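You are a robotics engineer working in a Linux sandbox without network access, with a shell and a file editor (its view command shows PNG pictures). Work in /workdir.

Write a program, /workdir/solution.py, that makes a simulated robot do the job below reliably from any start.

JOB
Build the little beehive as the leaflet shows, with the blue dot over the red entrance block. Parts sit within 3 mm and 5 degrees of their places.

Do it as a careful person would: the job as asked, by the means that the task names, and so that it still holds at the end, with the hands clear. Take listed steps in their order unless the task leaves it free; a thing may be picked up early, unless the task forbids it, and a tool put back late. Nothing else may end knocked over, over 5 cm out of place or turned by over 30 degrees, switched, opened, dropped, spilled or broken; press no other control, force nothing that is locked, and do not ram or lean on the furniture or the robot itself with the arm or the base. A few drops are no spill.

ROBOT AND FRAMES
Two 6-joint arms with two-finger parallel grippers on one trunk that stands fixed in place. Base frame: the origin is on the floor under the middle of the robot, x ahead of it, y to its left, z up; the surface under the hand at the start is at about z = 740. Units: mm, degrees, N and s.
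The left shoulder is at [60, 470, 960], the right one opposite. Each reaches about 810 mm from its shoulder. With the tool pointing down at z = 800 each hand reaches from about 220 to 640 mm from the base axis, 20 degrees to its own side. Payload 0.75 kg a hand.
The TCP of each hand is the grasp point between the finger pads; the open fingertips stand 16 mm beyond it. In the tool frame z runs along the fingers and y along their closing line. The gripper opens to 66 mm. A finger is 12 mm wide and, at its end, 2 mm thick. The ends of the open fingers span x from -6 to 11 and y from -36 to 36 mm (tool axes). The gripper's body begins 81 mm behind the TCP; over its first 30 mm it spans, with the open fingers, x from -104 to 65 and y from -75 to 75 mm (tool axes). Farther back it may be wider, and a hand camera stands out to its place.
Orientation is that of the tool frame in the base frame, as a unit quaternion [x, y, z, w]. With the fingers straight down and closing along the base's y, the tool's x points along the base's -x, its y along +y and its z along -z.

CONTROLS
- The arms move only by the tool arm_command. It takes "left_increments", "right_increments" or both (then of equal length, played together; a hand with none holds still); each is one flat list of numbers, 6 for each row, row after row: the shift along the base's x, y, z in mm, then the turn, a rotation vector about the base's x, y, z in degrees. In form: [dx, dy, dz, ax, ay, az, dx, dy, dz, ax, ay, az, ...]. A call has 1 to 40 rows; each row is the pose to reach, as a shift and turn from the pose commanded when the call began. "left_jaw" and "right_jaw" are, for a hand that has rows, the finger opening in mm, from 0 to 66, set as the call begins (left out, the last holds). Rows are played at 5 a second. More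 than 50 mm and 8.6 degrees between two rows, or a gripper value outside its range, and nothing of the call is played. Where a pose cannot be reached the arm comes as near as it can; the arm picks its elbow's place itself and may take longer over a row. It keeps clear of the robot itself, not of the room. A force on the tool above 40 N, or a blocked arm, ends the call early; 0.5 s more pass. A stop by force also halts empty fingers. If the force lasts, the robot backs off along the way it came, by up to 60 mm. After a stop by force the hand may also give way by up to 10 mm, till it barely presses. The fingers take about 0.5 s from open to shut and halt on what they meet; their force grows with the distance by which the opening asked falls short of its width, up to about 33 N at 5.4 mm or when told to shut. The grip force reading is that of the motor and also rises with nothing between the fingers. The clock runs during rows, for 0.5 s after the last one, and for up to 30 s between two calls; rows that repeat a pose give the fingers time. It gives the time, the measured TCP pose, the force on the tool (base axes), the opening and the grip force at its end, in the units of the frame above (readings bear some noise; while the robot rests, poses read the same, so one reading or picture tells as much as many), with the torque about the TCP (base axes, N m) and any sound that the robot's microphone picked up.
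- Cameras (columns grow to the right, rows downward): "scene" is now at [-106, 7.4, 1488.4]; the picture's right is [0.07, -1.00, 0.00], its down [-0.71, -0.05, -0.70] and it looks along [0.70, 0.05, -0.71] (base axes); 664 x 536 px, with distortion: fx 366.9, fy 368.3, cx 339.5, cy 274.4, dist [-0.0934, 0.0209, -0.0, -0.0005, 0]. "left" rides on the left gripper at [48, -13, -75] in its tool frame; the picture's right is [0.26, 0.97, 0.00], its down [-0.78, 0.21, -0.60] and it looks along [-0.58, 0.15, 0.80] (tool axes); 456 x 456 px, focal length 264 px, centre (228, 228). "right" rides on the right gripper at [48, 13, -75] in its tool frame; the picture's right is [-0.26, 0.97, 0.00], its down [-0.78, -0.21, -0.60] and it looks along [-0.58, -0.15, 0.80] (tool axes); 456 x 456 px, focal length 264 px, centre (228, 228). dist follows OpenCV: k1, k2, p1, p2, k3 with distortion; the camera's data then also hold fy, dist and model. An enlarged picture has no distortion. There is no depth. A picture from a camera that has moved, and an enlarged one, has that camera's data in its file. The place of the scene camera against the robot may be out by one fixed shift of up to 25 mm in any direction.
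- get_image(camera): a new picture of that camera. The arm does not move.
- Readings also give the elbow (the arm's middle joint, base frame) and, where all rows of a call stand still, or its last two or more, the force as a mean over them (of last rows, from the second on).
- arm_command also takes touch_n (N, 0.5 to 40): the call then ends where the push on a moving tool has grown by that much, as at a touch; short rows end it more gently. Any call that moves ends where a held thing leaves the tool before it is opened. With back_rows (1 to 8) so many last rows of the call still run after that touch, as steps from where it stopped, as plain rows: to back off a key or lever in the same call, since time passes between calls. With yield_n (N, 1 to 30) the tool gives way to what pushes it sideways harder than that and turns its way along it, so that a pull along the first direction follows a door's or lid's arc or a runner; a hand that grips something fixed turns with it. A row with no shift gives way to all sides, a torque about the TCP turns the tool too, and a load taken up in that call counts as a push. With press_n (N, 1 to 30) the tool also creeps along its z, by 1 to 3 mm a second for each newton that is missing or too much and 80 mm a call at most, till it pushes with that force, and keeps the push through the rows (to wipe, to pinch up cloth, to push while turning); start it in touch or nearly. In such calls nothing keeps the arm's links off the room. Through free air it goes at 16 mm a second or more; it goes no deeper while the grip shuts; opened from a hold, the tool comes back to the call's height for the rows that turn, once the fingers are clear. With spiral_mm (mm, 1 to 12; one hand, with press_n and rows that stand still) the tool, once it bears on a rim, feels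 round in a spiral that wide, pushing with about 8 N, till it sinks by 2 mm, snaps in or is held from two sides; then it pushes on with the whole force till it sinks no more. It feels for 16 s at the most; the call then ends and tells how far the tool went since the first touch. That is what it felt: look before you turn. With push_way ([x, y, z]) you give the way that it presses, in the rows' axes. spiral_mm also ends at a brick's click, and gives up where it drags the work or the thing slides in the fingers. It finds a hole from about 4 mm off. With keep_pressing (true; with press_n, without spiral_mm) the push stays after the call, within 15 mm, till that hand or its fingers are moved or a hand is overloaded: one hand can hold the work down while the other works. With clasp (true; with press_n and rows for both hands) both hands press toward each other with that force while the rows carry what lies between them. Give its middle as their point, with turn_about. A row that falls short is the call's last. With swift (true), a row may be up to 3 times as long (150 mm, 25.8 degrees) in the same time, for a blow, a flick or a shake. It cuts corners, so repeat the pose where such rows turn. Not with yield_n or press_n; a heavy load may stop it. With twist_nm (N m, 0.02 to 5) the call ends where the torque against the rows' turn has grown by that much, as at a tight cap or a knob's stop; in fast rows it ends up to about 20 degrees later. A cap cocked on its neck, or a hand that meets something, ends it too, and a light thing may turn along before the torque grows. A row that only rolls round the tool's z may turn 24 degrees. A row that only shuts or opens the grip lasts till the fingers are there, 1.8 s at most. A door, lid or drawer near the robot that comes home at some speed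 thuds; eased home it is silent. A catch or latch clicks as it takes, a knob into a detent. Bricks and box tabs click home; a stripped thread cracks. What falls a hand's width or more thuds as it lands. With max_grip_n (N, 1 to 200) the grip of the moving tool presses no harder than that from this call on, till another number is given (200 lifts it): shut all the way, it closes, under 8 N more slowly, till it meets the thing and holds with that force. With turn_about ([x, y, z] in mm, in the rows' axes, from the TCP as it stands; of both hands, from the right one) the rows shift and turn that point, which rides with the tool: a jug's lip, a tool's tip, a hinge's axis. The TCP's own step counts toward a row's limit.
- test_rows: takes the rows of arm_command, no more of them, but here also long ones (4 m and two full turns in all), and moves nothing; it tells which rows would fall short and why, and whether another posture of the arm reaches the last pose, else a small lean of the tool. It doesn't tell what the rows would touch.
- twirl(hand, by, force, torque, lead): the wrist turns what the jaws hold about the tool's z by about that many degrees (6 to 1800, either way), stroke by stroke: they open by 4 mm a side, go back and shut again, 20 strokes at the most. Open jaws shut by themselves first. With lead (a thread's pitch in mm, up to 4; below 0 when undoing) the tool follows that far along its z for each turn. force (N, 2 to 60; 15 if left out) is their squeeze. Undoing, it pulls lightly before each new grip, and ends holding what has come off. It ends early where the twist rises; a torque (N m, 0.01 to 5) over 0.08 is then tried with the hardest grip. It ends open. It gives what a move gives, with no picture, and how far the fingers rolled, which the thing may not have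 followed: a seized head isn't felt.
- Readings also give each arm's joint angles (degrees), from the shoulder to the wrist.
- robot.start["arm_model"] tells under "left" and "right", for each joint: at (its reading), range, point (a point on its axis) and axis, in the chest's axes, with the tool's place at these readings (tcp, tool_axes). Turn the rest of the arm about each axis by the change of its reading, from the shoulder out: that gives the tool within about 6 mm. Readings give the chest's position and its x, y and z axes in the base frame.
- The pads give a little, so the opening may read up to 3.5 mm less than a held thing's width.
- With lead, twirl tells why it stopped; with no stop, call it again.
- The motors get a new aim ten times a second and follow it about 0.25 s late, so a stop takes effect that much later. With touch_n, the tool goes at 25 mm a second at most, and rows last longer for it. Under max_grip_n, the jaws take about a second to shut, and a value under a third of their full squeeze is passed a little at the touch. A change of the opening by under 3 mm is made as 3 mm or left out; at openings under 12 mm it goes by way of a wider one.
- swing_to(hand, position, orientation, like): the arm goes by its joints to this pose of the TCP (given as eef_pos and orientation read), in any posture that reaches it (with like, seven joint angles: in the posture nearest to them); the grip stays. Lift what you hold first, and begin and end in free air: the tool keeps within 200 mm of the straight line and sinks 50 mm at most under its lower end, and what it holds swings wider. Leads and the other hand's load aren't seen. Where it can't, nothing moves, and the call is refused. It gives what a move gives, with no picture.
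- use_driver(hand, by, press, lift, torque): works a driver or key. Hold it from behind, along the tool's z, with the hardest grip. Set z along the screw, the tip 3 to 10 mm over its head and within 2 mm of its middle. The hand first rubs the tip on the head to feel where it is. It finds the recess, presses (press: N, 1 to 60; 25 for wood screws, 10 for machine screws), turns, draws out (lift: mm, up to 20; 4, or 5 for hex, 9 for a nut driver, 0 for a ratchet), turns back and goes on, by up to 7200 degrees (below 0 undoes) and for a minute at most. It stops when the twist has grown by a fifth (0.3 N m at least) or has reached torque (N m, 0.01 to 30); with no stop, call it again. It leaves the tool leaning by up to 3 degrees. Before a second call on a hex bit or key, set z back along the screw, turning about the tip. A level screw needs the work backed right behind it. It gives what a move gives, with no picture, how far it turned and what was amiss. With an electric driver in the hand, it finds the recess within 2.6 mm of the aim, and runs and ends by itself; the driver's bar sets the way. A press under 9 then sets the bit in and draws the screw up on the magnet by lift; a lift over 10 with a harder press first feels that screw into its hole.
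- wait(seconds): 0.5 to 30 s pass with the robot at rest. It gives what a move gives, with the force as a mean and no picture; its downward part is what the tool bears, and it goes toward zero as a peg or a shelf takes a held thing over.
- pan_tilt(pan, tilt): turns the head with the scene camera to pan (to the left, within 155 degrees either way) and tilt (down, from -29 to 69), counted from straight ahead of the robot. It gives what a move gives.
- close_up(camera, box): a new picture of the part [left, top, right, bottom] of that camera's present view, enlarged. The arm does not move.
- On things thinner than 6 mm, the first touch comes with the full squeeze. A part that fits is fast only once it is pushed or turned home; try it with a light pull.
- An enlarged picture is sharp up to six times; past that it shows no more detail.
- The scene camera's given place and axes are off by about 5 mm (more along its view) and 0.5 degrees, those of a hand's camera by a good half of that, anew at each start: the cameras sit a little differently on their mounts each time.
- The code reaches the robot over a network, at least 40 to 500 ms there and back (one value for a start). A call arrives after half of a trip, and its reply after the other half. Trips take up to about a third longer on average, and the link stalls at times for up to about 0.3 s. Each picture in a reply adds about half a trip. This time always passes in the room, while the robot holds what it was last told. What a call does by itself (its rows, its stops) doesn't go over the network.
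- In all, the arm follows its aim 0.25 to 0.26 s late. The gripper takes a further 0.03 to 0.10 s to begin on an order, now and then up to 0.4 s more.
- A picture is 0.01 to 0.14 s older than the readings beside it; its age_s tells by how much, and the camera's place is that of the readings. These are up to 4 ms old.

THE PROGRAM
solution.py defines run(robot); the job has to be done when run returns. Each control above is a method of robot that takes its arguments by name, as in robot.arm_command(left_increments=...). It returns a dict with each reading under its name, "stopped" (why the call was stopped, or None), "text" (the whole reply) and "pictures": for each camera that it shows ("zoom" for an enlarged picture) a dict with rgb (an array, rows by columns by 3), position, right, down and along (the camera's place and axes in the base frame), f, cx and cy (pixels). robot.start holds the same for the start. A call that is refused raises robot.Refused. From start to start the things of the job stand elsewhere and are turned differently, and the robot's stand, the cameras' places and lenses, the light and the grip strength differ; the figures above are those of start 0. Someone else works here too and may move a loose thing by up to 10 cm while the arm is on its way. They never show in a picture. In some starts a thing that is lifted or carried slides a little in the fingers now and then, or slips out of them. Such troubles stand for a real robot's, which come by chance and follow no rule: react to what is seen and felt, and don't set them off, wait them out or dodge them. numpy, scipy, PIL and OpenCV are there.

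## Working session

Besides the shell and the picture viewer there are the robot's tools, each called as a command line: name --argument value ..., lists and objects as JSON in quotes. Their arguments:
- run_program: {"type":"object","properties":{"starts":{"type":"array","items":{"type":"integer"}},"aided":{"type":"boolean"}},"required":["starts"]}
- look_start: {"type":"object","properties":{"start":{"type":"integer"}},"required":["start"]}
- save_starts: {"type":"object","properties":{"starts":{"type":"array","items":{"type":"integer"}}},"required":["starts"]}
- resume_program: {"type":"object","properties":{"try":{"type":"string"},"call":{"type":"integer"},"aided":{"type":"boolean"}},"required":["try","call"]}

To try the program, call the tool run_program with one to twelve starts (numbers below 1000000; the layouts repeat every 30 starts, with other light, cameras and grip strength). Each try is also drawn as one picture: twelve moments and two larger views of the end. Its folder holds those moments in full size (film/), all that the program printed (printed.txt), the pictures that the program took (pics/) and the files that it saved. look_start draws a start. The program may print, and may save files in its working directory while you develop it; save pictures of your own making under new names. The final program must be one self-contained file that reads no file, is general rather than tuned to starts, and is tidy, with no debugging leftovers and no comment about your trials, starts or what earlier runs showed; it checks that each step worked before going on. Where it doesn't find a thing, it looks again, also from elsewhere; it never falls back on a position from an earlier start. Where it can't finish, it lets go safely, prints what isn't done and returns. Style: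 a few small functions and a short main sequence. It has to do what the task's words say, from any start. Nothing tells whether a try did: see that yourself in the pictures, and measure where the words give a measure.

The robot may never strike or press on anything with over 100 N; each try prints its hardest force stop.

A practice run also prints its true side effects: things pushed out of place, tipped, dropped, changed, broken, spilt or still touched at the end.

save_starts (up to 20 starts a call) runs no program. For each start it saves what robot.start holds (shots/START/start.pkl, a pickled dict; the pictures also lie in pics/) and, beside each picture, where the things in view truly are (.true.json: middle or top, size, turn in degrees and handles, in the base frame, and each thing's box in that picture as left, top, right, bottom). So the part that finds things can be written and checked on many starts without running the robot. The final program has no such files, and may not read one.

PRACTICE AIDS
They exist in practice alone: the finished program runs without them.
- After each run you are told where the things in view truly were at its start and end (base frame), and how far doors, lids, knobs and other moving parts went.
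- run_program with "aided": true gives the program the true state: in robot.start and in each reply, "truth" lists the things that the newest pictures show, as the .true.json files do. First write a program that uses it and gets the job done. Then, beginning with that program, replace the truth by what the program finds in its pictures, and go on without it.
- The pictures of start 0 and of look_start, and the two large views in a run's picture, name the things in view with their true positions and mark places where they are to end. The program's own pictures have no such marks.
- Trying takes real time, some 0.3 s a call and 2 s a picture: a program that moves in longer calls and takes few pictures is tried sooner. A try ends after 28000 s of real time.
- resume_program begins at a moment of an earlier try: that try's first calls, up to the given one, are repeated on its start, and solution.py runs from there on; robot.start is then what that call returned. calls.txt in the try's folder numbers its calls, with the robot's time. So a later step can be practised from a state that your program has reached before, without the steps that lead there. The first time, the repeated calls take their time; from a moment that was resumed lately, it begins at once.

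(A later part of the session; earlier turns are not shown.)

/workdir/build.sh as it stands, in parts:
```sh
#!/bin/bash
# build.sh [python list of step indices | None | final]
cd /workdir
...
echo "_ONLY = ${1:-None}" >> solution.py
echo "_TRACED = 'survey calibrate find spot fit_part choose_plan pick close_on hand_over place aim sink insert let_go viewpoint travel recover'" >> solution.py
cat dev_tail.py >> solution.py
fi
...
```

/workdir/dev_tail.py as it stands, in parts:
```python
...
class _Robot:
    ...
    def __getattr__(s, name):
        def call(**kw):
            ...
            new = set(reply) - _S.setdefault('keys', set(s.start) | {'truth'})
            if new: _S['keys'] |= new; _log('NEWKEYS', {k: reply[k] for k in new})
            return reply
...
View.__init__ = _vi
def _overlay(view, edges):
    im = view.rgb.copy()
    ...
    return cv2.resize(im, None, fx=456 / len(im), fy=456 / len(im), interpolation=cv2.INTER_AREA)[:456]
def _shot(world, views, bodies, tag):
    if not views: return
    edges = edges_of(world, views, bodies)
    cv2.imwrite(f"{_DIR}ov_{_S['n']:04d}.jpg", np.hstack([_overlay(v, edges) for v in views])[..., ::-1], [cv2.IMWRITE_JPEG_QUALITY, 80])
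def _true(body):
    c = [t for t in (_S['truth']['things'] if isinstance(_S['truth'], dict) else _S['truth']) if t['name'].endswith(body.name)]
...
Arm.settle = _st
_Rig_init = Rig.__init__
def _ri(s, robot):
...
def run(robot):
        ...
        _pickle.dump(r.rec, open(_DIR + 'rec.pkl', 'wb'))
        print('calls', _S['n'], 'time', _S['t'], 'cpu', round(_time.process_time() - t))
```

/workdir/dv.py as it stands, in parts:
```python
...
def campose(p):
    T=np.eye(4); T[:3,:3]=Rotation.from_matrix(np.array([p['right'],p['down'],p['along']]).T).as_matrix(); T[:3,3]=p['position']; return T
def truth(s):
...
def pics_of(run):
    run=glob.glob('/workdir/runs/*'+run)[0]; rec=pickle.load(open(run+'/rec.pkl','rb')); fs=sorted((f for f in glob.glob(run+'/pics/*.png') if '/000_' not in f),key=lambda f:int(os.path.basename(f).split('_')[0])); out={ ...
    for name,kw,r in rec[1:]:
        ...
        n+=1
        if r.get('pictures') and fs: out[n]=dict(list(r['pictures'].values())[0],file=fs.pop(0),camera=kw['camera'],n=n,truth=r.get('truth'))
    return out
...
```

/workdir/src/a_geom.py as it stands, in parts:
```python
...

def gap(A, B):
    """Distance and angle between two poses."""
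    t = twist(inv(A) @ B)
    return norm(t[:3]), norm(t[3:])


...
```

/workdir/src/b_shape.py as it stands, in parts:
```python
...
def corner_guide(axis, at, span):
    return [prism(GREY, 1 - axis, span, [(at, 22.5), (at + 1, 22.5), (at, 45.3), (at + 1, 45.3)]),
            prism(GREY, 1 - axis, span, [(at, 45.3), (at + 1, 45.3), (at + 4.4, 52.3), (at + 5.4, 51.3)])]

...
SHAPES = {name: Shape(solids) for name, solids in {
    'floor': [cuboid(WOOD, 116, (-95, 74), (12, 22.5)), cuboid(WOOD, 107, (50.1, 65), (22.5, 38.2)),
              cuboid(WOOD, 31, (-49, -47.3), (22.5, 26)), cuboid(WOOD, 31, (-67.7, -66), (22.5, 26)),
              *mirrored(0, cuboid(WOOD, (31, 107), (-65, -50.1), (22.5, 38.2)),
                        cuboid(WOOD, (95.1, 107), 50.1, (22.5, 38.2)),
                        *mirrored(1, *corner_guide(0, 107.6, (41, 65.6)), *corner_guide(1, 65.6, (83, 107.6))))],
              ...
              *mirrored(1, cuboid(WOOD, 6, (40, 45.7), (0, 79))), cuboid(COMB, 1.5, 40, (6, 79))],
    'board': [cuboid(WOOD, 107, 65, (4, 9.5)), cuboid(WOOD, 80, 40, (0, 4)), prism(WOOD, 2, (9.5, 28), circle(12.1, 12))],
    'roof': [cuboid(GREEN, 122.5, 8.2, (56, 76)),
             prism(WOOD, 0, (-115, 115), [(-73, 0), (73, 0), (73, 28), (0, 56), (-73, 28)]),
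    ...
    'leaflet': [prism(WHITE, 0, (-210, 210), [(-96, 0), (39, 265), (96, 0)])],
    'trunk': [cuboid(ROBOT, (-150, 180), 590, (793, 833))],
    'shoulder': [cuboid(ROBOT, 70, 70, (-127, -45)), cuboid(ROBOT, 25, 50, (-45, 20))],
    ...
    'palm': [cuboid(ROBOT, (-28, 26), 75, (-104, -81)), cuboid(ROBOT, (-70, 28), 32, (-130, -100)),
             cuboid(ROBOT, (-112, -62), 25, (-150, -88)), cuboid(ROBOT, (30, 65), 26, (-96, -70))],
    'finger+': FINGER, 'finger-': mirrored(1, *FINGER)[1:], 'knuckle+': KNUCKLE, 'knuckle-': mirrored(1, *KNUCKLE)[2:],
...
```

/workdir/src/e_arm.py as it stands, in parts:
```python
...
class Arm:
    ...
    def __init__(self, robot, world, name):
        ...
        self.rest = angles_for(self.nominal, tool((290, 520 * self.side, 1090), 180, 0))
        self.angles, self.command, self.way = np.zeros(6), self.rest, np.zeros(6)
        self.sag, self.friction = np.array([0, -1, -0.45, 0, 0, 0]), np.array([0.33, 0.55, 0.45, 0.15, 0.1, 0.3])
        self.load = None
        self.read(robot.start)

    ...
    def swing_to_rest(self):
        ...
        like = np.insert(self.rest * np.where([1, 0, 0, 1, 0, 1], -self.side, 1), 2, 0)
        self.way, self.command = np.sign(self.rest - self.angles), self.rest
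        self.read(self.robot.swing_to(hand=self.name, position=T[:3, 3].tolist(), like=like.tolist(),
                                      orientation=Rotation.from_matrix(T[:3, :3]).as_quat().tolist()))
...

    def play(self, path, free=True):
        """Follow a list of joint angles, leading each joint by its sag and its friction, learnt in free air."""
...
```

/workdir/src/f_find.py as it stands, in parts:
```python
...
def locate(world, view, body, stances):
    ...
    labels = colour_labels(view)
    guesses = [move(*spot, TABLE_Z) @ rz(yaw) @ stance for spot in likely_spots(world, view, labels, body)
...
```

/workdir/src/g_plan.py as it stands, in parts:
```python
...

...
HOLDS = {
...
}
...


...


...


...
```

View /workdir/pics/a.png

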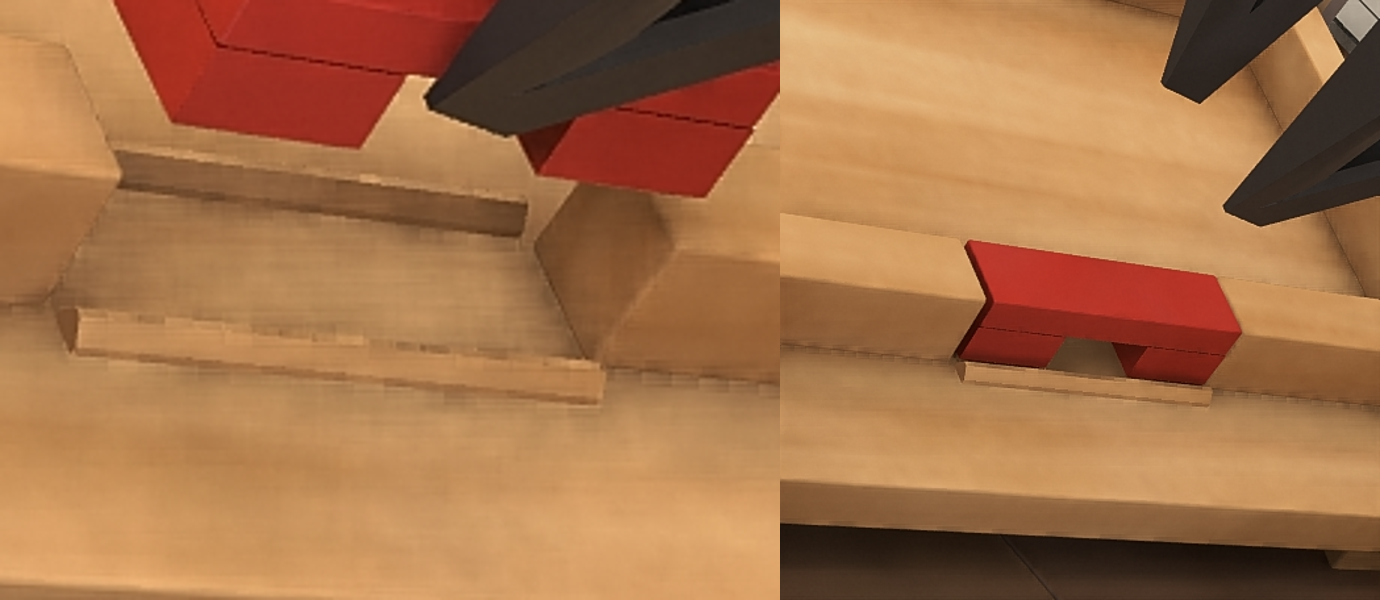

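```bash
cd /workdir
python - <<'EOF'
import re
def sub(f,a,b,n=1):
    s=open(f).read(); assert s.count(a)>=1,(f,a); open(f,'w').write(s.replace(a,b) if n==0 else s.replace(a,b,n))
f='src/b_shape.py'
sub(f,"""[(at, 22.5), (at + 1, 22.5), (at, 45.3), (at + 1, 45.3)]),
            prism(GREY, 1 - axis, span, [(at, 45.3), (at + 1, 45.3), (at + 4.4, 52.3), (at + 5.4, 51.3)])]""",
"""[(at, 23.6), (at + 1, 23.6), (at, 46), (at + 1, 46)]),
            prism(GREY, 1 - axis, span, [(at, 46), (at + 1, 46), (at + 4.4, 52.6), (at + 5.4, 51.8)])]""")
sub(f,"""    'floor': [cuboid(WOOD, 116, (-95, 74), (12, 22.5)), cuboid(WOOD, 107, (50.1, 65), (22.5, 38.2)),
              cuboid(WOOD, 31, (-49, -47.3), (22.5, 26)), cuboid(WOOD, 31, (-67.7, -66), (22.5, 26)),
              *mirrored(0, cuboid(WOOD, (31, 107), (-65, -50.1), (22.5, 38.2)),
                        cuboid(WOOD, (95.1, 107), 50.1, (22.5, 38.2)),""",
"""    'floor': [cuboid(WOOD, 116, (-95, 74), (12.5, 23.6)), cuboid(WOOD, 107, (50.1, 65), (23.6, 39.4)),
              *[prism(WOOD, 0, (-29, 29), [(y - 2.8, 23.6), (y + 2.8, 23.6), (y, 26.6)]) for y in (-68.6, -46.4)],
              *mirrored(0, cuboid(WOOD, (31, 107), (-65, -50.1), (23.6, 39.4)),
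                        cuboid(WOOD, (95.1, 107), 50.1, (23.6, 39.4)),""")
sub(f,"cuboid(WOOD, 107, 65, (4, 9.5)), cuboid(WOOD, 80, 40, (0, 4))","cuboid(WOOD, 107, 65, (5, 9.7)), cuboid(WOOD, 80, 40, (0, 5))")
sub(f,"prism(WOOD, 2, (9.5, 28)","prism(WOOD, 2, (9.7, 28)")
sub(f,"cuboid(GREEN, 122.5, 8.2, (56, 76))","cuboid(GREEN, 122.5, 8.8, (56, 76))")
sub(f,"'trunk': [cuboid(ROBOT, (-150, 180), 590, (793, 833))]","'trunk': [cuboid(ROBOT, (-210, 120), (-1060, 120), (-167, -127))]")
sub(f,"cuboid(ROBOT, (30, 65), 26, (-96, -70))","cuboid(ROBOT, (40, 65), 26, (-94, -70))")

f='src/e_arm.py'
s=open(f).read()
s=s.replace("""        self.angles, self.command, self.way = np.zeros(6), self.rest, np.zeros(6)
        self.sag, self.friction = np.array([0, -1, -0.45, 0, 0, 0]), np.array([0.33, 0.55, 0.45, 0.15, 0.1, 0.3])
""","""        self.angles, self.command = np.zeros(6), self.rest
        self.sag, self.sag_doubt = np.array([0, -1, -0.55, 0, 0, 0]), 1
        self.friction = np.array([0.28, 0.62, 0.27, 0.08, 0.05, 0.3])
""").replace("        self.way, self.command = np.sign(self.rest - self.angles), self.rest\n","        self.command = self.rest\n")
s=s[:s.index("    def play(self")]+'''    def play(self, path, free=True, **options):
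        """Follow a list of joint angles, leading each joint by its sag and its friction, as learnt in free air."""
        start, at, way, commands = self.angles, self.angles, np.zeros(6), []
        for angles in path:
            moves = np.abs(angles - at) > (0.04, 0.05, 0.07, 0.08, 0.08, 0.12)
            way, at = np.where(moves, np.sign(angles - at), way), np.where(moves, angles, at)
            commands.append(angles + self.sag + way * self.friction)
        self.send(commands + commands[-1:], **options)
        self.sag_doubt += 0.08 + norm(self.angles - start) / 12
        if free:
            late, trust = path[-1] - self.angles, 1 / (1 + self.sag_doubt)
            self.friction = np.clip(self.friction + 0.2 * trust * way * late, 0.02, 0.9)
            self.sag, self.sag_doubt = self.sag + (1 - trust) * late, 1 - trust

    def line(self, T, step=10, free=True):
        reach, start = Reach(self), self.hand.pose
        path = [reach.angles(between(start, T, share)) for share in eased(apart(start, T, step, 2))]
        if np.abs(np.diff([self.angles, *path], axis=0)).max() > 12:
            raise Trouble(f'the {self.name} arm cannot go straight there')
        self.play(path, free)

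    def settle(self, T, tolerance=1.1):
        """Go to this tool pose, and again while the arm has come to rest beside it."""
        for _ in range(5):
            if apart(self.hand.pose, T, tolerance, 0.4 * tolerance) > 1:
                self.line(T, 7)

    def grip(self, jaw):
        self.play([self.angles] * 2, False, **{self.name + '_jaw': float(jaw)})
        self.sag_doubt += 1


'''
open(f,'w').write(s)
sub('src/a_geom.py','''def gap(A, B):
    """Distance and angle between two poses."""
    t = twist(inv(A) @ B)
    return norm(t[:3]), norm(t[3:])
''','''def apart(A, B, distance, angle):
    """How far two poses are apart, in units of this distance or this angle, whichever gives more."""
    t = twist(inv(A) @ B)
    return max(norm(t[:3]) / distance, norm(t[3:]) / angle)
''')
sub('src/f_find.py',"""    guesses = [move(*spot, TABLE_Z) @ rz(yaw) @ stance for spot in likely_spots(world, view, labels, body)
               for stance in stances for yaw in range(0, 360, 12)]
""","""    guesses = [move(*spot, TABLE_Z) @ stance for spot in likely_spots(world, view, labels, body) for stance in stances]
""")

f='src/g_plan.py'
s=open(f).read()
s='''# ---------------------------------------------------------------- planning

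Hold = namedtuple('Hold', 'point heading width tilt cost')
HOLDS = {
    'block': [Hold((0, 0, 12), 0, 15, 50, 0), Hold((0, 0, 11.5), 90, 60, 50, 2)],
    'box': [Hold((4, y, 95), 0, 7.2, 30, 0) for y in (-61.4, 61.4)],
    'screen': [Hold((0, y, 112), 90, 5, 70, abs(y) / 30) for y in (0, -45, 45)],
    'feeder': [Hold((0, 0, 104), 0, 4, 20, 0), *[Hold((0, y, z), 90, 36, 80, 1) for y in (-34, 34) for z in (80, 100)]],
    'frame': [Hold((0, 0, 97), 90, 8, 50, 0), *[Hold((0, y, 83), 90, 20, 70, 1) for y in (-47, 47)]],
    'board': [Hold((0, 0, 19), heading, 24, 50, 0) for heading in range(0, 180, 15)],
    'roof': [Hold((0, 0, 67), 0, 18, 40, 0)],
}
PAD = move(3.5, 0, 10)
BACK = move(z=-50)
PLAYS = {18: 0, 12: 0.1, 8: 0.4, 6: 0.8, 4: 1.6, 2: 2.8}
LEAST_PLAY = 6
HAND_GAP = 20
Grasp = namedtuple('Grasp', 'local width cost')
Visit = namedtuple('Visit', 'cost reach grasp jaw place')
Plan = namedtuple('Plan', 'cost take meeting leave')


def grasps(part):
    """Tool poses on a part, in its frame. Leaning a little, with the camera on top, shows the most."""
    for hold, turn in product(HOLDS[part.name], (0, 180)):
        for tilt in range(-hold.tilt, hold.tilt + 1, 10):
            T = tool(hold.point, hold.heading + turn, tilt) @ inv(PAD)
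            if room(fingers_at(T, hold.width + 6) + [(SHAPES['palm'], T)], [(part.shape, np.eye(4))], 2) > 0.8:
                yield Grasp(T, hold.width, hold.cost + ((tilt - 10) / 40) ** 2)


def lift_for(world, part, T):
    """How far a part has to rise from pose T to be clear of all that stands close by."""
    near = [other for other in world.others(part) if other[0].materials[0] != ROBOT and other[0] is not SHAPES['leaflet']
            and room([(part.shape, T)], [other], 15) < 15]
    top = max([apply(U, shape.corners)[:, 2].max() for shape, U in near], default=TABLE_Z)
    return move(z=top - TABLE_Z - headroom([(part.shape, T)]) + 22)


def stations(T, grasp, lift):
    return [T @ grasp.local, T @ grasp.local @ BACK, lift @ T @ grasp.local]


def finger_play(reach, poses, width, obstacles):
    """By how much the fingers can open beyond the width at these tool poses; None where the arm has no room."""
    def free(solids, margin):
        return min(headroom(solids), room(solids, obstacles, margin)) >= margin

    poses = [*poses, between(poses[0], poses[1], 0.4)]
    if all(free(reach.limbs(reach.angles(T)) + fingers_at(T, width + LEAST_PLAY)[2:], 8) for T in poses):
        return next((play for play in PLAYS if width + play <= WIDE
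                     and all(free(fingers_at(T, width + play), 0.5 + play / 12) for T in poses)), None)


def visits(rig, part, places, choices):
    """Those choices of (reach, grasp) with which the part can be taken from or left at one of the places."""
    obstacles, found = rig.around(part), []
    for T in places:
        lift = lift_for(rig.world, part, T)
        for reach, grasp in choices:
            poses = stations(T, grasp, lift)
            cost = reach.strain(*poses) + grasp.cost / 2
            play = cost < np.inf and finger_play(reach, poses, grasp.width, obstacles)
            if play:
                found.append(Visit(cost + PLAYS[play], reach, grasp, max(grasp.width + max(play, LEAST_PLAY), 12), T))
    return sorted(found, key=lambda visit: visit.cost)


def direct_plans(takes, leaves):
    return [Plan(a.cost + b.cost, a, None, b) for a, b in product(takes, leaves)
            if a.reach is b.reach and a.grasp is b.grasp]


def hands_clear(a, b):
    """Whether two hands have room beside each other in these visits to one part."""
    fingers = [fingers_at(v.grasp.local, v.grasp.width + max(PLAYS)) for v in (a, b)]
    palms = [[(SHAPES['palm'], v.grasp.local)] for v in (a, b)]
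    return (room(palms[0], palms[1] + fingers[1], HAND_GAP) >= HAND_GAP
            and room(palms[1], fingers[0], HAND_GAP) >= HAND_GAP and room(*fingers, 12) >= 12)


def meeting_plans(rig, part, takes, leaves):
    """Plans in which one hand passes the part to the other in the air."""
    obstacles, plans = rig.around(part), []
    meetings = [(move(x, y, 1050) @ rx(lean) @ rz(yaw) @ move(z=-part.shape.high[2]), abs(lean) / 100 + abs(y) / 700)
                for x, y, yaw, lean in product((290, 370), (-70, 0, 70), range(0, 360, 20), (-20, 0, 20))]
    pairs = [(a, b) for a, b in product(takes, leaves) if a.reach is not b.reach]
    for a, b in sorted(pairs, key=lambda pair: pair[0].cost + pair[1].cost):
        if len(plans) < 3 and hands_clear(a, b):
            costs = [cost + sum(v.reach.strain(*stations(T, v.grasp, move())[:2]) for v in (a, b)) for T, cost in meetings]
            for k in np.argsort(costs)[:min(12, np.isfinite(costs).sum())]:
                T = meetings[k][0]
                limbs = [v.reach.limbs(v.reach.angles(T @ v.grasp.local)) for v in (a, b)]
                if room(*limbs) >= HAND_GAP and room([(part.shape, T), *limbs[0], *limbs[1]], obstacles) >= 25:
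                    plans.append(Plan(a.cost + b.cost + costs[k] + 2, a, T, b))
                    break
    return plans


def free_spots(rig, part):
    """Poses in which the part would stand upright and by itself on the table, in random order."""
    obstacles = rig.around(part)
    for x, y, yaw in RNG.uniform((230, -450, 0), (600, 600, 360), (1500, 3)):
        T = move(x, y, TABLE_Z) @ rz(yaw)
        if rig.on_table(apply(T, part.shape.corners)) and room([(part.shape, T)], obstacles, 18) >= 18:
            yield T


def stopover_plans(rig, part, takes, leaves):
    """Plans that first set the part down on the table, from where it can be taken better."""
    plans = []
    for T in free_spots(rig, part):
        options = [[(v.reach, v.grasp) for v in some[:10] if v.reach.strain(T @ v.grasp.local) < 3] for some in (takes, leaves)]
        for onward in visits(rig, part, [T], options[1][:3])[:1] if all(options) else ():
            there = direct_plans(takes, visits(rig, part, [T], options[0][:3]))
            plans += [plan._replace(cost=plan.cost + onward.cost + 4) for plan in there[:1]]
        if len(plans) >= 15:
            break
    return plans


def choose_plan(rig, part, places):
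    """The best way to bring a part to one of these poses, or else a step nearer to that."""
    reaches, holder = {arm: Reach(arm) for arm in rig.arms}, rig.holder(part)
    choices = list(product(reaches.values(), grasps(part)))
    if holder:
        choices.append((reaches[holder], Grasp(inv(part.local), holder.opening + 1, 0)))
        takes = [Visit(0, *choices[-1], None, part.pose)]
    else:
        takes = visits(rig, part, [part.pose], choices)
    leaves = visits(rig, part, places, choices)
    plans = direct_plans(takes, leaves)
    for more, worth in ((meeting_plans, 4), (stopover_plans, 8)):
        if takes and leaves and all(plan.cost > worth for plan in plans):
            plans += more(rig, part, takes, leaves)
    if not plans:
        raise Trouble(f'no hand can bring the {part.name} to its place')
    return min(plans, key=lambda plan: plan.cost)


'''+s[s.index("def spaced("):]
s=s.replace('''    def raised(angles, height):
        T = reach.pose(angles)
        inward = 0.3 * height * unit((reach.base - T)[:2, 3])
        higher = reach.angles(move(*inward, height) @ T)
''','''    def raised(angles, height, aside=(0, 0)):
        T = reach.pose(angles)
        inward = height * np.interp(angles[2], (30, 70), (0.5, 0)) * unit((reach.base - T)[:2, 3])
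        higher = reach.angles(move(*inward + aside, height) @ T)
''').replace("up, over = raised(start, RNG.uniform(0, 120)), raised(goal, RNG.uniform(0, 120))","up, over = (raised(end, RNG.uniform(0, 200), RNG.normal(0, size, 2)) for end in (start, goal))").replace("np.linspace(10, 40, 60)","np.linspace(5, 40, 150)")
open(f,'w').write(s)
EOF
cat > src/h_skill.py <<'EOF'
# ---------------------------------------------------------------- looking

ON_TABLE = np.array([1, 1, 0.05, 0.02, 0.02, 0.5])
IN_SLOT = np.array([1, 1, 0.3, 0.3, 1, 0.5])
IN_HAND = np.array([1, 0.15, 1, 0.5, 1.2, 0.4])
LOOKOUTS = [((400, 360, 1040), 60, 30), ((330, 140, 1030), 10, 40), ((390, 200, 1040), -110, 30),
            ((330, 120, 1020), 180, 20), ((500, 150, 1050), -80, 25), ((540, 400, 1050), -60, 25)]
SEEN, CLEARLY_SEEN = 0.3, 0.56


class Rig:
    """The robot, and the things of the job."""

    def __init__(self, robot):
        self.world = world = World()
        self.arms = [Arm(robot, world, name) for name in ('left', 'right')]
        world.add('trunk', parent=self.arms[0].base)
        for arm in self.arms[::-1]:
            arm.swing_to_rest()
        robot.pan_tilt(pan=5, tilt=52)
        picture = robot.get_image(camera='scene')['pictures']['scene']
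        turn = Rotation.from_matrix(np.transpose([picture[k] for k in ('right', 'down', 'along')])).as_rotvec(degrees=True)
        self.scene = Camera(robot, 'scene', world.add('eye', pose(picture['position'], turn), None, (11, 11, 13, 0.5, 0.5, 0.5)))
        self.things = {name: world.add(name, NOWHERE, None, np.zeros(6))
                       for name in ('roof', 'feeder', 'leaflet', 'box', 'rack', 'floor', 'board', 'block')}
        self.things['screen'] = world.add('screen', move(100, 0, 12) @ ry(2), self.things['rack'], 2 * IN_SLOT)
        self.frames = [world.add('frame', move(x, 0, 12), self.things['rack'], IN_SLOT) for x in range(-100, 61, 40)]
        self.table = None

    def other(self, arm):
        return self.arms[arm is self.arms[0]]

    def holder(self, part):
        return next((arm for arm in self.arms if arm.load is part), None)

    def around(self, part):
        """Shape and pose of everything but the arms and this part."""
        return self.world.others(part, *[arm.links[0] for arm in self.arms])

    def loose(self):
        return [body for body in (*self.things.values(), *self.frames) if body.parent is None]

    def on_table(self, points):
        cells = np.clip((points[:, :2] - AREA[0, 0]) / CELL, 0, np.array(AREA.shape[:2]) - 1).astype(int)
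        return self.table[cells[:, 0], cells[:, 1]].all()


def outline_of(*bodies):
    return np.vstack([apply(body.pose, body.shape.points) for body in bodies])


def views_of(points, cameras):
    return [view for view in (camera.view(points) for camera in cameras) if view]


def track(world, views, body, spread, frame=None):
    """Fit a body that should be near its believed place, and farther off if it is not. Gives its support."""
    start, results = world.state(), []
    for factor, doubt in ((1, 0), (3, 0.02), (8, 0.05)):
        world.restore(start)
        world.loosen(body, factor * spread, frame)
        results.append((fit(world, views, world.riders(body)) - doubt, world.state()))
        if results[-1][0] > CLEARLY_SEEN:
            break
    borne, state = max(results, key=lambda result: result[0])
    world.restore(state if borne > SEEN else start)
    return borne


def go_to_lookout(arm, lookout):
    (x, y, z), heading, tilt = lookout
    travel(arm, Reach(arm).angles(tool((x, y * arm.side, z), heading * arm.side, tilt)))


def retire(arm):
    if np.abs(arm.angles - arm.rest).max() > 5:
        travel(arm, arm.rest)


def open_wide(arm):
    if arm.opening < WIDE - 5:
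        arm.grip(WIDE)


def vantages(rig):
    """The scene camera with both arms out of its way, then the cameras of the free hands from place to place."""
    for arm in rig.arms:
        retire(arm)
    yield rig.scene
    for arm in rig.arms:
        for lookout in () if arm.load else LOOKOUTS[3:] + LOOKOUTS[:3]:
            go_to_lookout(arm, lookout)
            open_wide(arm)
            yield arm.camera
        retire(arm)


def dot_is_wrong(world, view, box):
    """Whether the view shows the blue dot on the box's back, or none on its front."""
    spots, eye = apply(box.pose, [(0, -66, 45), (0, 66, 45)]), view.camera.pose[:3, 3]
    pixels = view.project(spots)[0]
    seen = view.shows(pixels) & (cast(world.others(), eye, unit(spots - eye))[0] > norm(spots - eye, axis=1))
    red, _, blue = lookup(view.smooth, pixels).T
    return (seen & ((blue > 1.4 * red) != (True, False))).any()


def spot(rig, camera, view, body):
    """Look for a body all over one view, and make sure of it in an enlarged one."""
    world, yaws = rig.world, range(-130, -49, 10) if body.name == 'leaflet' else range(0, 360, 12)
    if locate(world, view, body, [rz(yaw) for yaw in yaws]) > 0.15:
        views, turns = views_of(outline_of(*world.riders(body)), [camera]), [0, 180] if body.name == 'floor' else [0]
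        if body.name == 'box' and any(dot_is_wrong(world, near, body) for near in views):
            turns = [180]
        if best_fit(world, views, body, [body.pose @ rz(turn) for turn in turns], 6 * ON_TABLE) > SEEN:
            return True
    world.put(body, NOWHERE)
    return False


def find(rig, body):
    if not any(spot(rig, camera, camera.view(), body) for camera in vantages(rig)):
        raise Trouble(f'the {body.name} is nowhere to be seen')


def calibrate(rig, arm):
    """Learn where the hand camera sits from the fingers, and the arm's errors from the things on the table."""
    world = rig.world
    things = [b for b in (*rig.things.values(), *rig.frames) if b.name != 'leaflet']
    for lookout in LOOKOUTS[:4]:
        go_to_lookout(arm, lookout)
        views = [arm.camera.view()]
        for bodies in (arm.fingers[:2], things):
            start = world.state()
            for _ in range(4):
                if fit(world, views, bodies) > 0.48:
                    break
                world.restore(start)
    retire(arm)


def survey(rig):
    view = rig.scene.view()
    rig.table = cv2.erode(table_top(view, colour_labels(view)), np.ones((9, 9)))
    missing = [body for body in rig.loose() if not spot(rig, rig.scene, view, body)]
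    for arm in rig.arms:
        calibrate(rig, arm)
    for body in missing:
        find(rig, body)


def review(rig):
    """Find anew whatever no longer stands where it did."""
    view, gone = rig.scene.view(), []
    for body in rig.loose():
        edges = edges_of(rig.world, [view], rig.world.riders(body))
        if body.pose[2, 3] < 0 or (sum(map(len, edges)) > body.shape.radius / 2 and support(edges) < 0.25):
            gone.append(body)
    for body in gone:
        find(rig, body)


def watch_load(rig, arm, views, factor):
    """See how the part lies in the fingers."""
    if not arm.holds() or track(rig.world, views, arm.load, factor * IN_HAND, arm.hand.pose @ PAD) < SEEN:
        raise Trouble(f'the {arm.load.name} is not in the {arm.name} hand as it should be')


def watch_part(rig, part, cameras):
    """See where a part is, whether it stands on the table, sits in something or is held."""
    views = views_of(outline_of(part), cameras)
    if rig.holder(part):
        return watch_load(rig, rig.holder(part), views, 1.5)
    stand = next(body for body in rig.loose() if part.rides_on(body))
    if track(rig.world, views, stand, ON_TABLE) < SEEN or (part.parent and track(rig.world, views, part, IN_SLOT) < SEEN):
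        raise Trouble(f'the {part.name} is not where it was')


# ---------------------------------------------------------------- handling

FEELERS = np.array([(0, 0), (0, 0), (1, 1), (-1, -1), (0, 0), (1, -1), (-1, 1), (0, 0), (2, 2), (-2, -2), (2, -2), (-2, 2)]) * 0.8


class Seat(namedtuple('Seat', 'on local gates')):
    """A part's place on another body (or on the table), and the heights over it at which the part could catch."""

    def pose(self, height=0):
        return move(z=height) @ (self.on.pose if self.on else np.eye(4)) @ self.local

    def height(self, part):
        return (inv(self.pose()) @ part.pose)[2, 3]


def make_way(arm, solids):
    if room(Reach(arm).solids(arm.angles), solids, 60) < 60:
        retire(arm)


def swept(visit, part, poses):
    """What the arm and the part take up at these tool poses."""
    return [solid for T in poses for solid in (*visit.reach.limbs(visit.reach.angles(T)), *fingers_at(T, WIDE),
                                               (part.shape, T @ inv(visit.grasp.local)))]


def close_on(rig, arm, part, grasp, jaw):
    """Bring the open hand to the part, steered by the cameras, and take hold of it."""
    cameras, expected = [arm.camera, rig.scene], part.pose
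    travel(arm, Reach(arm).angles(part.pose @ grasp.local @ BACK))
    arm.grip(jaw)
    for back in (move(z=-22), move()):
        watch_part(rig, part, cameras)
        if apart(expected, part.pose, 15, 10) > 1:
            raise Trouble(f'the {part.name} has moved')
        arm.settle(part.pose @ grasp.local @ back)
    arm.grip(0)
    if not grasp.width - 4 < arm.opening < grasp.width + 3:
        raise Trouble(f'the {arm.name} hand missed the {part.name}')
    arm.load, arm.held_width = part, arm.opening
    rig.world.put(part, part.pose, arm.hand)
    rig.world.loosen(part, (0.7, 1, 0.7, 2, 1, 1.5), arm.hand.pose @ PAD)


def let_go(arm, jaw):
    arm.grip(min(jaw, WIDE))
    arm.load = None
    arm.line(arm.hand.pose @ BACK)


def pick(rig, part, visit):
    arm, lift = visit.reach.arm, lift_for(rig.world, part, part.pose)
    make_way(rig.other(arm), swept(visit, part, stations(part.pose, visit.grasp, lift)))
    close_on(rig, arm, part, visit.grasp, visit.jaw)
    arm.settle(lift @ arm.hand.pose, 4)


def hand_over(rig, part, plan):
    giver, taker = plan.take.reach.arm, plan.leave.reach.arm
    make_way(taker, swept(plan.take, part, [plan.meeting @ plan.take.grasp.local]))
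    travel(giver, Reach(giver).angles(plan.meeting @ inv(part.local)))
    close_on(rig, taker, part, plan.leave.grasp, min(plan.leave.grasp.width + max(PLAYS), WIDE))
    let_go(giver, giver.opening + 14)


def look_at_seat(rig, arm, seat, factor):
    """See with all three cameras how the held part stands to its seat."""
    lower = apply(seat.pose(max(0, seat.height(arm.load) - 50)), arm.load.shape.points)
    views = views_of(np.vstack([outline_of(arm.load), lower]), [arm.camera, rig.other(arm).camera, rig.scene])
    if seat.on and track(rig.world, views, rig.things['floor'], 0.5 * ON_TABLE) < SEEN:
        raise Trouble('the hive is not where it was')
    watch_load(rig, arm, views, factor)


def sink(arm, seat, offset):
    """Lower the part in short steps, each of which shows whether it has caught. Tells whether it got home."""
    while True:
        now = seat.height(arm.load)
        gate = max(g for g in (*seat.gates, -np.inf) if g < now + 1.5)
        goal = max(gate - 5 if now < gate + 8 else max(gate + 4, now - 16), -2)
        arm.line(seat.pose(goal) @ move(*offset) @ inv(arm.load.local), 3.5, free=False)
        if goal == -2 or seat.height(arm.load) > goal + 3:
            return seat.height(arm.load) < 2.5


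def insert(rig, arm, seat):
    """Lower the part into its seat. Where it catches, raise it a little, look again and feel round."""
    part, height = arm.load, seat.gates[0] + 6
    look_at_seat(rig, arm, seat, 2)
    arm.settle(seat.pose(max(height, seat.height(part))) @ inv(part.local), 2)
    for count, offset in enumerate(FEELERS):
        arm.line(seat.pose(height) @ inv(part.local), 5, free=count == 0)
        if not offset.any():
            look_at_seat(rig, arm, seat, 1)
        if height > seat.gates[0] + 2:
            arm.settle(seat.pose(height - 1.5) @ move(*offset) @ inv(part.local))
        if sink(arm, seat, offset):
            return
        height = seat.height(part) + 6
    raise Trouble(f'the {part.name} does not go into its place')


def place(rig, part, visit, seat):
    arm, lift = visit.reach.arm, lift_for(rig.world, part, seat.pose())
    watcher, solids = rig.other(arm), swept(visit, part, stations(seat.pose(), visit.grasp, lift))
    points = apply(seat.pose(seat.gates[0] + 7), part.shape.points)
    travel(watcher, viewpoint(rig, watcher, points, [solid for solid in solids if solid[0] is not part.shape]))
    open_wide(watcher)
    travel(arm, Reach(arm).angles(lift @ seat.pose() @ inv(part.local)))
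    insert(rig, arm, seat)
    rig.world.put(part, part.pose, seat.on)
    rig.world.loosen(part, (1.5, 1.5, 1.5, 1, 1, 1))
    let_go(arm, visit.jaw)
    watch_part(rig, part, [arm.camera, watcher.camera, rig.scene])


def withdraw(rig, arm):
    """Take the hand out of whatever it was doing, with its load if it still has one."""
    if arm.load and not arm.holds():
        rig.world.put(arm.load, NOWHERE)
        arm.load = None
    if arm.load:
        arm.line(move(z=max(0, lift_for(rig.world, arm.load, arm.load.pose)[2, 3])) @ arm.hand.pose, 7)
    elif room(fingers_at(arm.hand.pose, arm.opening), rig.world.others(arm.links[0])) < 15:
        let_go(arm, max(arm.opening + LEAST_PLAY, 14))


def recover(rig):
    for arm in sorted(rig.arms, key=lambda arm: arm.load is not None):
        withdraw(rig, arm)
        retire(arm)
    review(rig)


EOF
cat > src/i_main.py <<'EOF'
# ---------------------------------------------------------------- the job

def is_seated(part, seats):
    middle = move(*part.shape.middle)
    return any(part.parent is seat.on and apart(seat.pose() @ middle, part.pose @ middle, 2.6, 3.5) < 1 for seat in seats)


def carry(rig, part, seats):
    """Take the part to one of its seats, or to a stopover on the way."""
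    places = [seat.pose() for seat in seats]
    plan = choose_plan(rig, part, places)
    if not rig.holder(part):
        pick(rig, part, plan.take)
    if plan.meeting is not None:
        hand_over(rig, part, plan)
    place(rig, part, plan.leave, next((seat for seat, T in zip(seats, places) if T is plan.leave.place),
                                      Seat(None, plan.leave.place, [0])))


def fit_part(rig, part, seat):
    """Bring one part to its seat and see that it sits there."""
    seats = [seat] if part.name == 'box' else [seat, seat._replace(local=seat.local @ rz(180))]
    prepare = review
    for _ in range(6):
        try:
            prepare(rig)
            carry(rig, part, seats)
            prepare = review
        except Trouble:
            prepare = recover
        if is_seated(part, seats):
            return
    raise Trouble(f'the {part.name} does not sit in its place')


def leaflet_steps(rig):
    things = rig.things
    floor, box = things['floor'], things['box']
    return [(things['block'], Seat(floor, move(0, -57.5, 23.8), [16])),
            (box, Seat(floor, move(z=39.7), [12])),
            (things['screen'], Seat(box, move(50, 0, -16), [110, 84])),
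            (things['feeder'], Seat(box, move(74.5, 0, -16), [126, 100])),
            *[(frame, Seat(box, move(32 - 28 * k, 0, 5.2), [26, 8])) for k, frame in enumerate(rig.frames)],
            (things['board'], Seat(box, move(z=105), [5])),
            (things['roof'], Seat(box, move(z=95), [20]))]


def run(robot):
    rig = Rig(robot)
    survey(rig)
    for part, seat in leaflet_steps(rig):
        fit_part(rig, part, seat)
    for arm in rig.arms:
        retire(arm)
EOF
python - <<'EOF'
def sub(f,a,b):
    s=open(f).read(); assert a in s,(f,a); open(f,'w').write(s.replace(a,b))
sub('src/g_plan.py','others(arm.base)','others(arm.links[0])')
sub('src/e_arm.py','''        self.sag_doubt += 1

''','''        self.sag_doubt += 1

    def holds(self):
        return self.opening > self.held_width - 2.5

''')
sub('src/e_arm.py','        self.load = None\n','        self.load, self.held_width = None, 0\n')
sub('tplan.py',"w.add('trunk'); ","")
sub('tplan.py',"    rig.scene=","    w.add('trunk',parent=rig.arms[0].base)\n    rig.scene=")
sub('tplan.py',"key=lambda b:b.pose[1,3]","key=lambda b:-b.pose[1,3]")
sub('tplan.py',"/{v.grasp.width:.0f}\"","/{v.grasp.width:.0f}\"+(f'j{v.jaw-v.grasp.width:.0f}' if v.jaw-v.grasp.width<11 else '')")
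sub('dev_tail.py',"            if new: _S","            new = {k for k in new if 'times' not in k and 'allow' not in k and 'mean' not in k}\n            if new: _S")
sub('dev_tail.py',"    edges = edges_of(world, views, bodies)\n    cv2.imwrite","    _S.setdefault('snaps', []).append(dict(n=_S['n'], views=[(v.n, v.camera.pose) for v in views], solids=[(b.name, b.pose) for b in world.solids]))\n    edges = edges_of(world, views, bodies)\n    cv2.imwrite")
sub('dev_tail.py',"        print('calls'","        _pickle.dump(list({s['n']: s for s in _S.get('snaps', [])}.values()), open(_DIR + 'snaps.pkl', 'wb'))\n        print('calls'")
sub('build.sh',"aim sink insert let_go viewpoint travel recover","look_at_seat insert let_go viewpoint travel recover review")
sub('dev_tail.py',"_Rig_init = ","""_sink = sink
def sink(arm, seat, offset):
    a = twist(inv(seat.pose()) @ arm.load.pose); r = _sink(arm, seat, offset)
    _log('SINK', arm.load.name, bool(r), offset, 'from', a, 'to', twist(inv(seat.pose()) @ arm.load.pose)); return r
_is_seated = is_seated
def is_seated(part, seats):
    m = move(*part.shape.middle); r = _is_seated(part, seats)
    _log('SEATED', part.name, r, min((twist(inv(s.pose() @ m) @ part.pose @ m) for s in seats), key=norm), _true(part)); return r
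_Rig_init = """)
# overlays are drawn offline from the snapshots
s=open('dev_tail.py').read()
a=s.index("    edges = edges_of(world, views, bodies)\n    cv2.imwrite"); b=s.index("def _true(")
s=s[:a]+s[b:]; a=s.index("def _overlay("); b=s.index("def _shot("); s=s[:a]+s[b:]
open('dev_tail.py','w').write(s)
EOF
cat > ov.py <<'EOF'
exec(open('/workdir/dv.py').read())
def snap_world(s,P):
    w=World(); B=[w.add(n,T,None) for n,T in s['solids']]; V=[]
    for n,T in s['views']:
        v=View(load(P[n]),w.add('eye',T)); v.n=n; V.append(v)
    return w,V
if __name__=='__main__':
    run=glob.glob('/workdir/runs/*'+sys.argv[1])[0]; S=pickle.load(open(run+'/snaps.pkl','rb')); P=pics_of(sys.argv[1]); ims=[]
    for n in sys.argv[2:]:
        raw=n.endswith('r'); s=min(S,key=lambda s:abs(s['n']-int(n.rstrip('r')))); w,V=snap_world(s,P)
        E=[] if raw else edges_of(w,V,[b for b in w.solids if b.shape.materials[0]!=ROBOT or 'finger' in b.name])
        for v in V:
            im=overlay(v,E); im=cv2.resize(im,None,fx=456/len(im),fy=456/len(im),interpolation=cv2.INTER_AREA)[:456]
            cv2.putText(im,str(v.n),(4,16),0,.5,(255,255,0),1,cv2.LINE_AA); ims.append(im)
    rows=[[]]
    for i in ims:
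        if sum(c.shape[1] for c in rows[-1])+i.shape[1]>1600: rows.append([])
        rows[-1].append(i)
    rows=[np.hstack(r) for r in rows]; W=max(r.shape[1] for r in rows)
    Image.fromarray(np.vstack([np.pad(r,((0,0),(0,W-r.shape[1]),(0,0))) for r in rows])).save('/workdir/pics/a.png')
EOF
(timeout 560 python tplan.py 0 > o1.txt 2>&1 &) ; timeout 560 python tplan.py 1 > o2.txt 2>&1; cat o1.txt o2.txt
```

```text
0 24 block *** | bo 0.2 l10/7 | sc 5.5 r30/5>l-40/5 | feeder *** | fr 5.5 r20/20>l40/8j6 | fr 3.5 r30/20>l30/8 | fr 3.4 r30/20>l30/8 | fr 3.5 r30/20>l30/8 | fr 5.9 r50/20>l20/8j6 | bo 2.8 r40/24 | ro 0.7 l30/18
2 34 bl 0.8 l-10/15 | bo 0.2 l10/7 | sc 4.2 r40/5>l30/5 | fe 9.4 r-80/36>l-20/4 | fr 3.0 l40/8 | fr 3.0 l40/8 | fr 3.5 r30/20>l30/8 | fr 3.2 r30/20>l30/8 | fr 5.3 r50/20>l20/8j6 | bo 0.8 l20/24 | ro 0.4 l20/18
4 40 bl 0.4 l10/15 | bo 0.2 l0/7 | sc 5.0 r30/5>l-40/5 | feeder *** | fr 1.7 l30/8 | fr 2.1 l40/8 | fr 3.2 r30/20>l30/8 | fr 3.3 r20/20>l40/8 | fr 5.8 r50/20>l20/8j6 | bo 0.5 l10/24 | ro 1.3 l-10/18
6 33 bl 2.3 l-30/15 | bo 0.1 l10/7 | sc 6.2 r60/5>l-20/5 | feeder *** | fr 5.1 r50/20>l20/8j6 | fr 4.1 r50/20>l-20/8 | fr 3.9 r30/20>l30/8 | fr 3.9 r30/20>l30/8 | fr 6.4 r50/20>l20/8j6 | bo 1.7 r40/24 | ro 0.4 l20/18
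8 40 bl 0.3 l0/15 | bo 0.2 l10/7 | sc 7.5 r30/5>l-40/5 | fe 4.7 r10/4 STOP | fe 2.6 l-20/4 | fr 4.7 r30/20>l30/8j6 | fr 3.6 r20/20>l40/8 | fr 3.9 r20/20>l40/8 | fr 5.2 r20/20>l40/8 | fr 5.2 r-10/8 STOP | fr 1.9 l10/8 | bo 3.8 r40/24 | ro 0.8 l10/18
10 30 bl 0.8 l20/15 | bo 0.4 l0/7 | sc 5.8 r30/5>l-40/5 | feeder *** | fr 5.2 r20/20>l40/8j6 | fr 3.4 r30/20>l30/8 | fr 3.2 r40/8 | fr 1.7 r30/8 | fr 2.5 r20/8 | bo 0.7 r30/24 | ro 0.5 l20/18
12 39 bl 1.7 l-20/15 | bo 0.3 l10/7 | sc 5.9 r30/5>l-40/5 | fe 6.6 r10/36 STOP | fe 1.4 l-20/4 | fr 6.2 r-40/8 | fr 3.3 r20/20>l40/8 | fr 3.3 r20/20>l40/8 | fr 3.5 r20/20>l40/8 | fr 6.1 r50/20>l20/8j6 | bo 1.1 r30/24 | ro 0.7 l20/18
14 39 block *** | bo 0.2 l10/7 | sc 6.4 r30/5>l-40/5 | fe 7.0 r-80/36>l-20/4 | fr 4.1 r30/20>l30/8j6 | fr 3.5 r30/20>l30/8 | fr 3.7 r20/20>l40/8 | fr 4.0 r20/20>l40/8 | fr 6.5 r50/20>l20/8j6 | bo 1.7 r30/24 | ro 0.6 l20/18
16 29 bl 0.2 l10/15 | bo 0.2 l20/7 | sc 1.4 r-20/5 | fe 2.2 r-10/4 | fr 1.6 r20/8 | fr 1.6 r20/8 | fr 2.6 r30/8 | fr 4.8 r30/8 | frame *** | bo 0.5 r30/24 | ro 1.0 l40/18
18 45 bl 10.6 l30/60j6 STOP | bl 0.2 l10/15 | bo 0.2 l10/7 | sc 4.7 r40/5>l30/5 | fe 4.5 r10/4 STOP | fe 1.1 l-20/4 | fr 4.9 r20/20>l40/8j6 | fr 3.2 r30/20>l30/8 | fr 3.3 r30/20>l30/8 | fr 3.6 r30/20>l30/8 | fr 5.7 r50/20>l20/8j6 | bo 1.6 r30/24 | ro 0.6 l20/18
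20 38 bl 0.7 l-10/15 | bo 0.1 l10/7 | sc 3.7 r40/5>l30/5 | fe 6.3 r10/4 STOP | fe 0.3 l10/4 | fr 3.6 l20/8 | fr 1.6 l30/8 | fr 2.2 l40/8 | fr 3.4 l40/8 | fr 5.5 r50/20>l20/8j6 | bo 0.3 l10/24 | ro 0.5 l20/18
22 44 bl 0.3 l10/15 | bo 5.5 l30/7 STOP | bo 0.3 l20/7 | sc 6.2 r30/5>l-40/5 | feeder *** | fr 5.3 r20/20>l40/8j6 | fr 3.5 r20/20>l40/8 | fr 3.5 r20/20>l40/8 | fr 3.6 r20/20>l40/8 | fr 6.5 r50/20>l20/8j6 | bo 4.2 r-50/24 | ro 1.1 l40/18
24 25 bl 0.3 l10/15 | bo 0.2 l10/7 | sc 5.7 r30/5>l-40/5 | fe 6.6 r-80/36>l-10/4 | fr 4.1 r30/20>l30/8j6 | fr 3.4 r20/20>l40/8 | fr 3.5 r20/20>l40/8 | fr 3.8 r20/20>l40/8 | frame *** | bo 3.6 r-50/24 | ro 0.7 l30/18
26 29 bl 0.5 r10/15 | bo 0.3 l20/7 | sc 0.9 r20/5 | fe 1.9 r-10/4 | fr 1.7 r30/8 | fr 1.5 r40/8 | fr 2.5 r40/8 | fr 3.9 r20/20>l40/8 | fr 7.1 r50/20>l20/8j6 | bo 0.5 r30/24 | ro 0.8 l30/18
28 28 bl 0.2 l10/15 | bo 0.2 l10/7 | sc 5.4 r50/5>l30/5 | feeder *** | fr 5.1 r20/20>l40/8j6 | fr 3.3 r30/20>l30/8 | fr 3.4 r30/20>l30/8 | fr 3.6 r30/20>l30/8 | fr 5.8 r50/20>l20/8j6 | bo 1.9 r40/24 | ro 0.6 l30/18
1 37 bl 0.5 l0/15 | bo 0.7 l-10/7 | sc 1.0 r20/5 | fe 4.3 r10/4 STOP | fe 1.9 l-10/4 | fr 1.8 r30/8 | fr 1.4 r30/8 | fr 2.4 r40/8 | fr 3.8 r40/8 | frame *** | bo 0.6 r30/24 | ro 1.0 l40/18
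3 23 bl 0.2 l10/15 | bo 0.3 l10/7 | sc 5.2 r30/5>l-40/5 | feeder *** | fr 4.8 r40/20>l30/8j6 | fr 3.7 r30/20>l30/8 | fr 3.7 r30/20>l30/8 | fr 4.0 r30/20>l30/8 | fr 6.1 r50/20>l-20/8j6 | bo 1.3 l30/24 | ro 1.2 l40/18
5 37 bl 0.4 l0/15 | bo 0.2 l10/7 | sc 6.2 r30/5>l-40/5 | fe 6.3 r-80/36>l0/4 | fr 4.2 r30/20>l30/8j6 | fr 3.5 r30/20>l30/8 | fr 3.5 r20/20>l40/8 | fr 3.5 r20/20>l40/8 | fr 6.8 r50/20>l20/8j6 | bo 1.6 r40/24 | ro 0.7 l20/18
7 28 bl 0.2 l10/15 | bo 0.2 l10/7 | sc 5.2 r-40/5 | feeder *** | fr 4.4 r40/8 | fr 3.4 r20/20>l40/8 | fr 3.5 r20/20>l40/8 | fr 3.7 r20/20>l40/8 | fr 6.0 r50/20>l20/8j6 | bo 0.9 r30/24 | ro 0.8 l30/18
9 38 bl 0.3 l0/15 | bo 0.4 l-10/7 | sc 5.2 r50/5>l20/5 | fe 5.1 r10/4 STOP | fe 0.4 l0/4 | fr 2.1 l30/8 | fr 3.3 r30/20>l30/8 | fr 3.4 r20/20>l40/8 | fr 3.5 r20/20>l40/8 | fr 7.1 r30/20>l30/8j6 | bo 1.1 l20/24 | ro 0.7 l20/18
11 30 bl 0.8 l10/15 | bo 0.3 l10/7 | sc 4.3 r40/5>l30/5 | fe 6.3 r-10/36 STOP | fe 1.6 l-20/4 | fr 1.7 l30/8 | fr 1.4 l40/8 | fr 3.2 r30/20>l30/8 | fr 3.2 r30/20>l30/8 | fr 5.3 r50/20>l20/8j6 | bo 1.1 l30/24 | ro 0.6 l20/18
13 35 bl 0.6 l20/15 | bo 0.1 l10/7 | sc 4.0 r50/5>l20/5 | fe 6.4 r-20/4 STOP | fe 0.4 l10/4 | fr 1.0 l10/8 | fr 0.7 l20/8 | fr 1.6 l20/8 | fr 3.2 l30/8 | fr 5.5 r50/20>l-20/8j6 | bo 0.3 l10/24 | ro 0.3 l20/18
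15 43 block *** | bo 0.1 l10/7 | sc 5.2 r30/5>l-40/5 | feeder *** | fr 4.2 r30/20>l30/8j6 | fr 3.3 r30/20>l30/8 | fr 3.3 r30/20>l30/8 | fr 3.3 r20/20>l40/8 | fr 6.1 r50/20>l20/8j6 | bo 1.2 l30/24 | ro 1.0 l20/18
17 32 bl 0.3 l10/15 | bo 0.3 l0/7 | sc 6.8 r30/5>l-40/5 | feeder *** | fr 5.2 r30/20>l30/8j6 | fr 4.0 r20/20>l40/8 | fr 4.6 r20/20>l40/8 | fr 6.2 r20/20>l40/8 | fr 5.7 r0/8 STOP | fr 2.0 l10/8 | bo 1.4 r40/24 | ro 0.7 l30/18
19 52 bl 7.9 l20/60j6 STOP | bl 0.2 l10/15 | bo 0.2 l10/7 | sc 5.9 r20/5 STOP | sc 0.7 l20/5 | fe 4.5 r10/4 STOP | fe 1.2 l-20/4 | fr 4.4 r30/20>l30/8j6 | fr 3.6 r20/20>l40/8 | fr 3.8 r20/20>l40/8 | fr 4.2 r20/20>l40/8 | fr 4.8 r0/8 STOP | fr 1.9 l10/8 | bo 1.5 l30/24 | ro 0.7 l20/18
21 43 bl 8.6 l-20/60j6 STOP | bl 0.2 l10/15 | bo 0.1 l10/7 | sc 4.1 r40/5>l30/5 | fe 5.8 r20/36 STOP | fe 1.0 l10/4 | fr 3.7 l40/8 | fr 3.3 r30/20>l30/8 | fr 3.3 r30/20>l30/8 | fr 3.5 r30/20>l30/8 | fr 5.5 r50/20>l20/8j6 | bo 1.4 l20/24 | ro 0.5 l20/18
23 30 bl 0.4 l20/15 | bo 0.2 l10/7 | sc 5.3 r30/5>l-40/5 | feeder *** | fr 4.3 r30/20>l30/8j6 | fr 3.3 r30/20>l30/8 | fr 3.3 r30/20>l30/8 | fr 3.2 r40/8 | fr 5.7 r50/20>l20/8j6 | bo 2.2 l30/24 | ro 0.7 l30/18
25 37 bl 0.4 l10/15 | bo 1.1 l10/7 | sc 5.8 r30/5>l-40/5 | feeder *** | fr 5.0 r30/20>l30/8j6 | fr 3.5 r20/20>l40/8 | fr 3.5 r30/20>l30/8 | fr 3.6 r30/20>l30/8 | fr 5.9 r50/20>l20/8j6 | bo 4.8 r40/24 | ro 1.3 l40/18
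27 38 bl 0.4 l10/15 | bo 0.5 l20/7 | sc 3.7 r40/5>l30/5 | fe 4.8 r10/4 STOP | fe 0.4 l0/4 | fr 2.8 l20/8 | fr 1.3 l40/8 | fr 2.6 l40/8 | fr 3.4 r20/20>l40/8 | fr 7.5 r30/20>l30/8j6 | bo 0.6 l20/24 | ro 0.6 l20/18
29 33 bl 0.9 l10/15 | bo 0.2 l10/7 | sc 5.4 r30/5>l-40/5 | fe 0.5 l10/4 | fr 4.0 r30/20>l30/8j6 | fr 3.3 r30/20>l30/8 | fr 3.5 r30/20>l30/8 | fr 3.7 r20/20>l40/8 | fr 6.2 r50/20>l20/8j6 | bo 2.1 l30/24 | ro 0.9 l20/18
```

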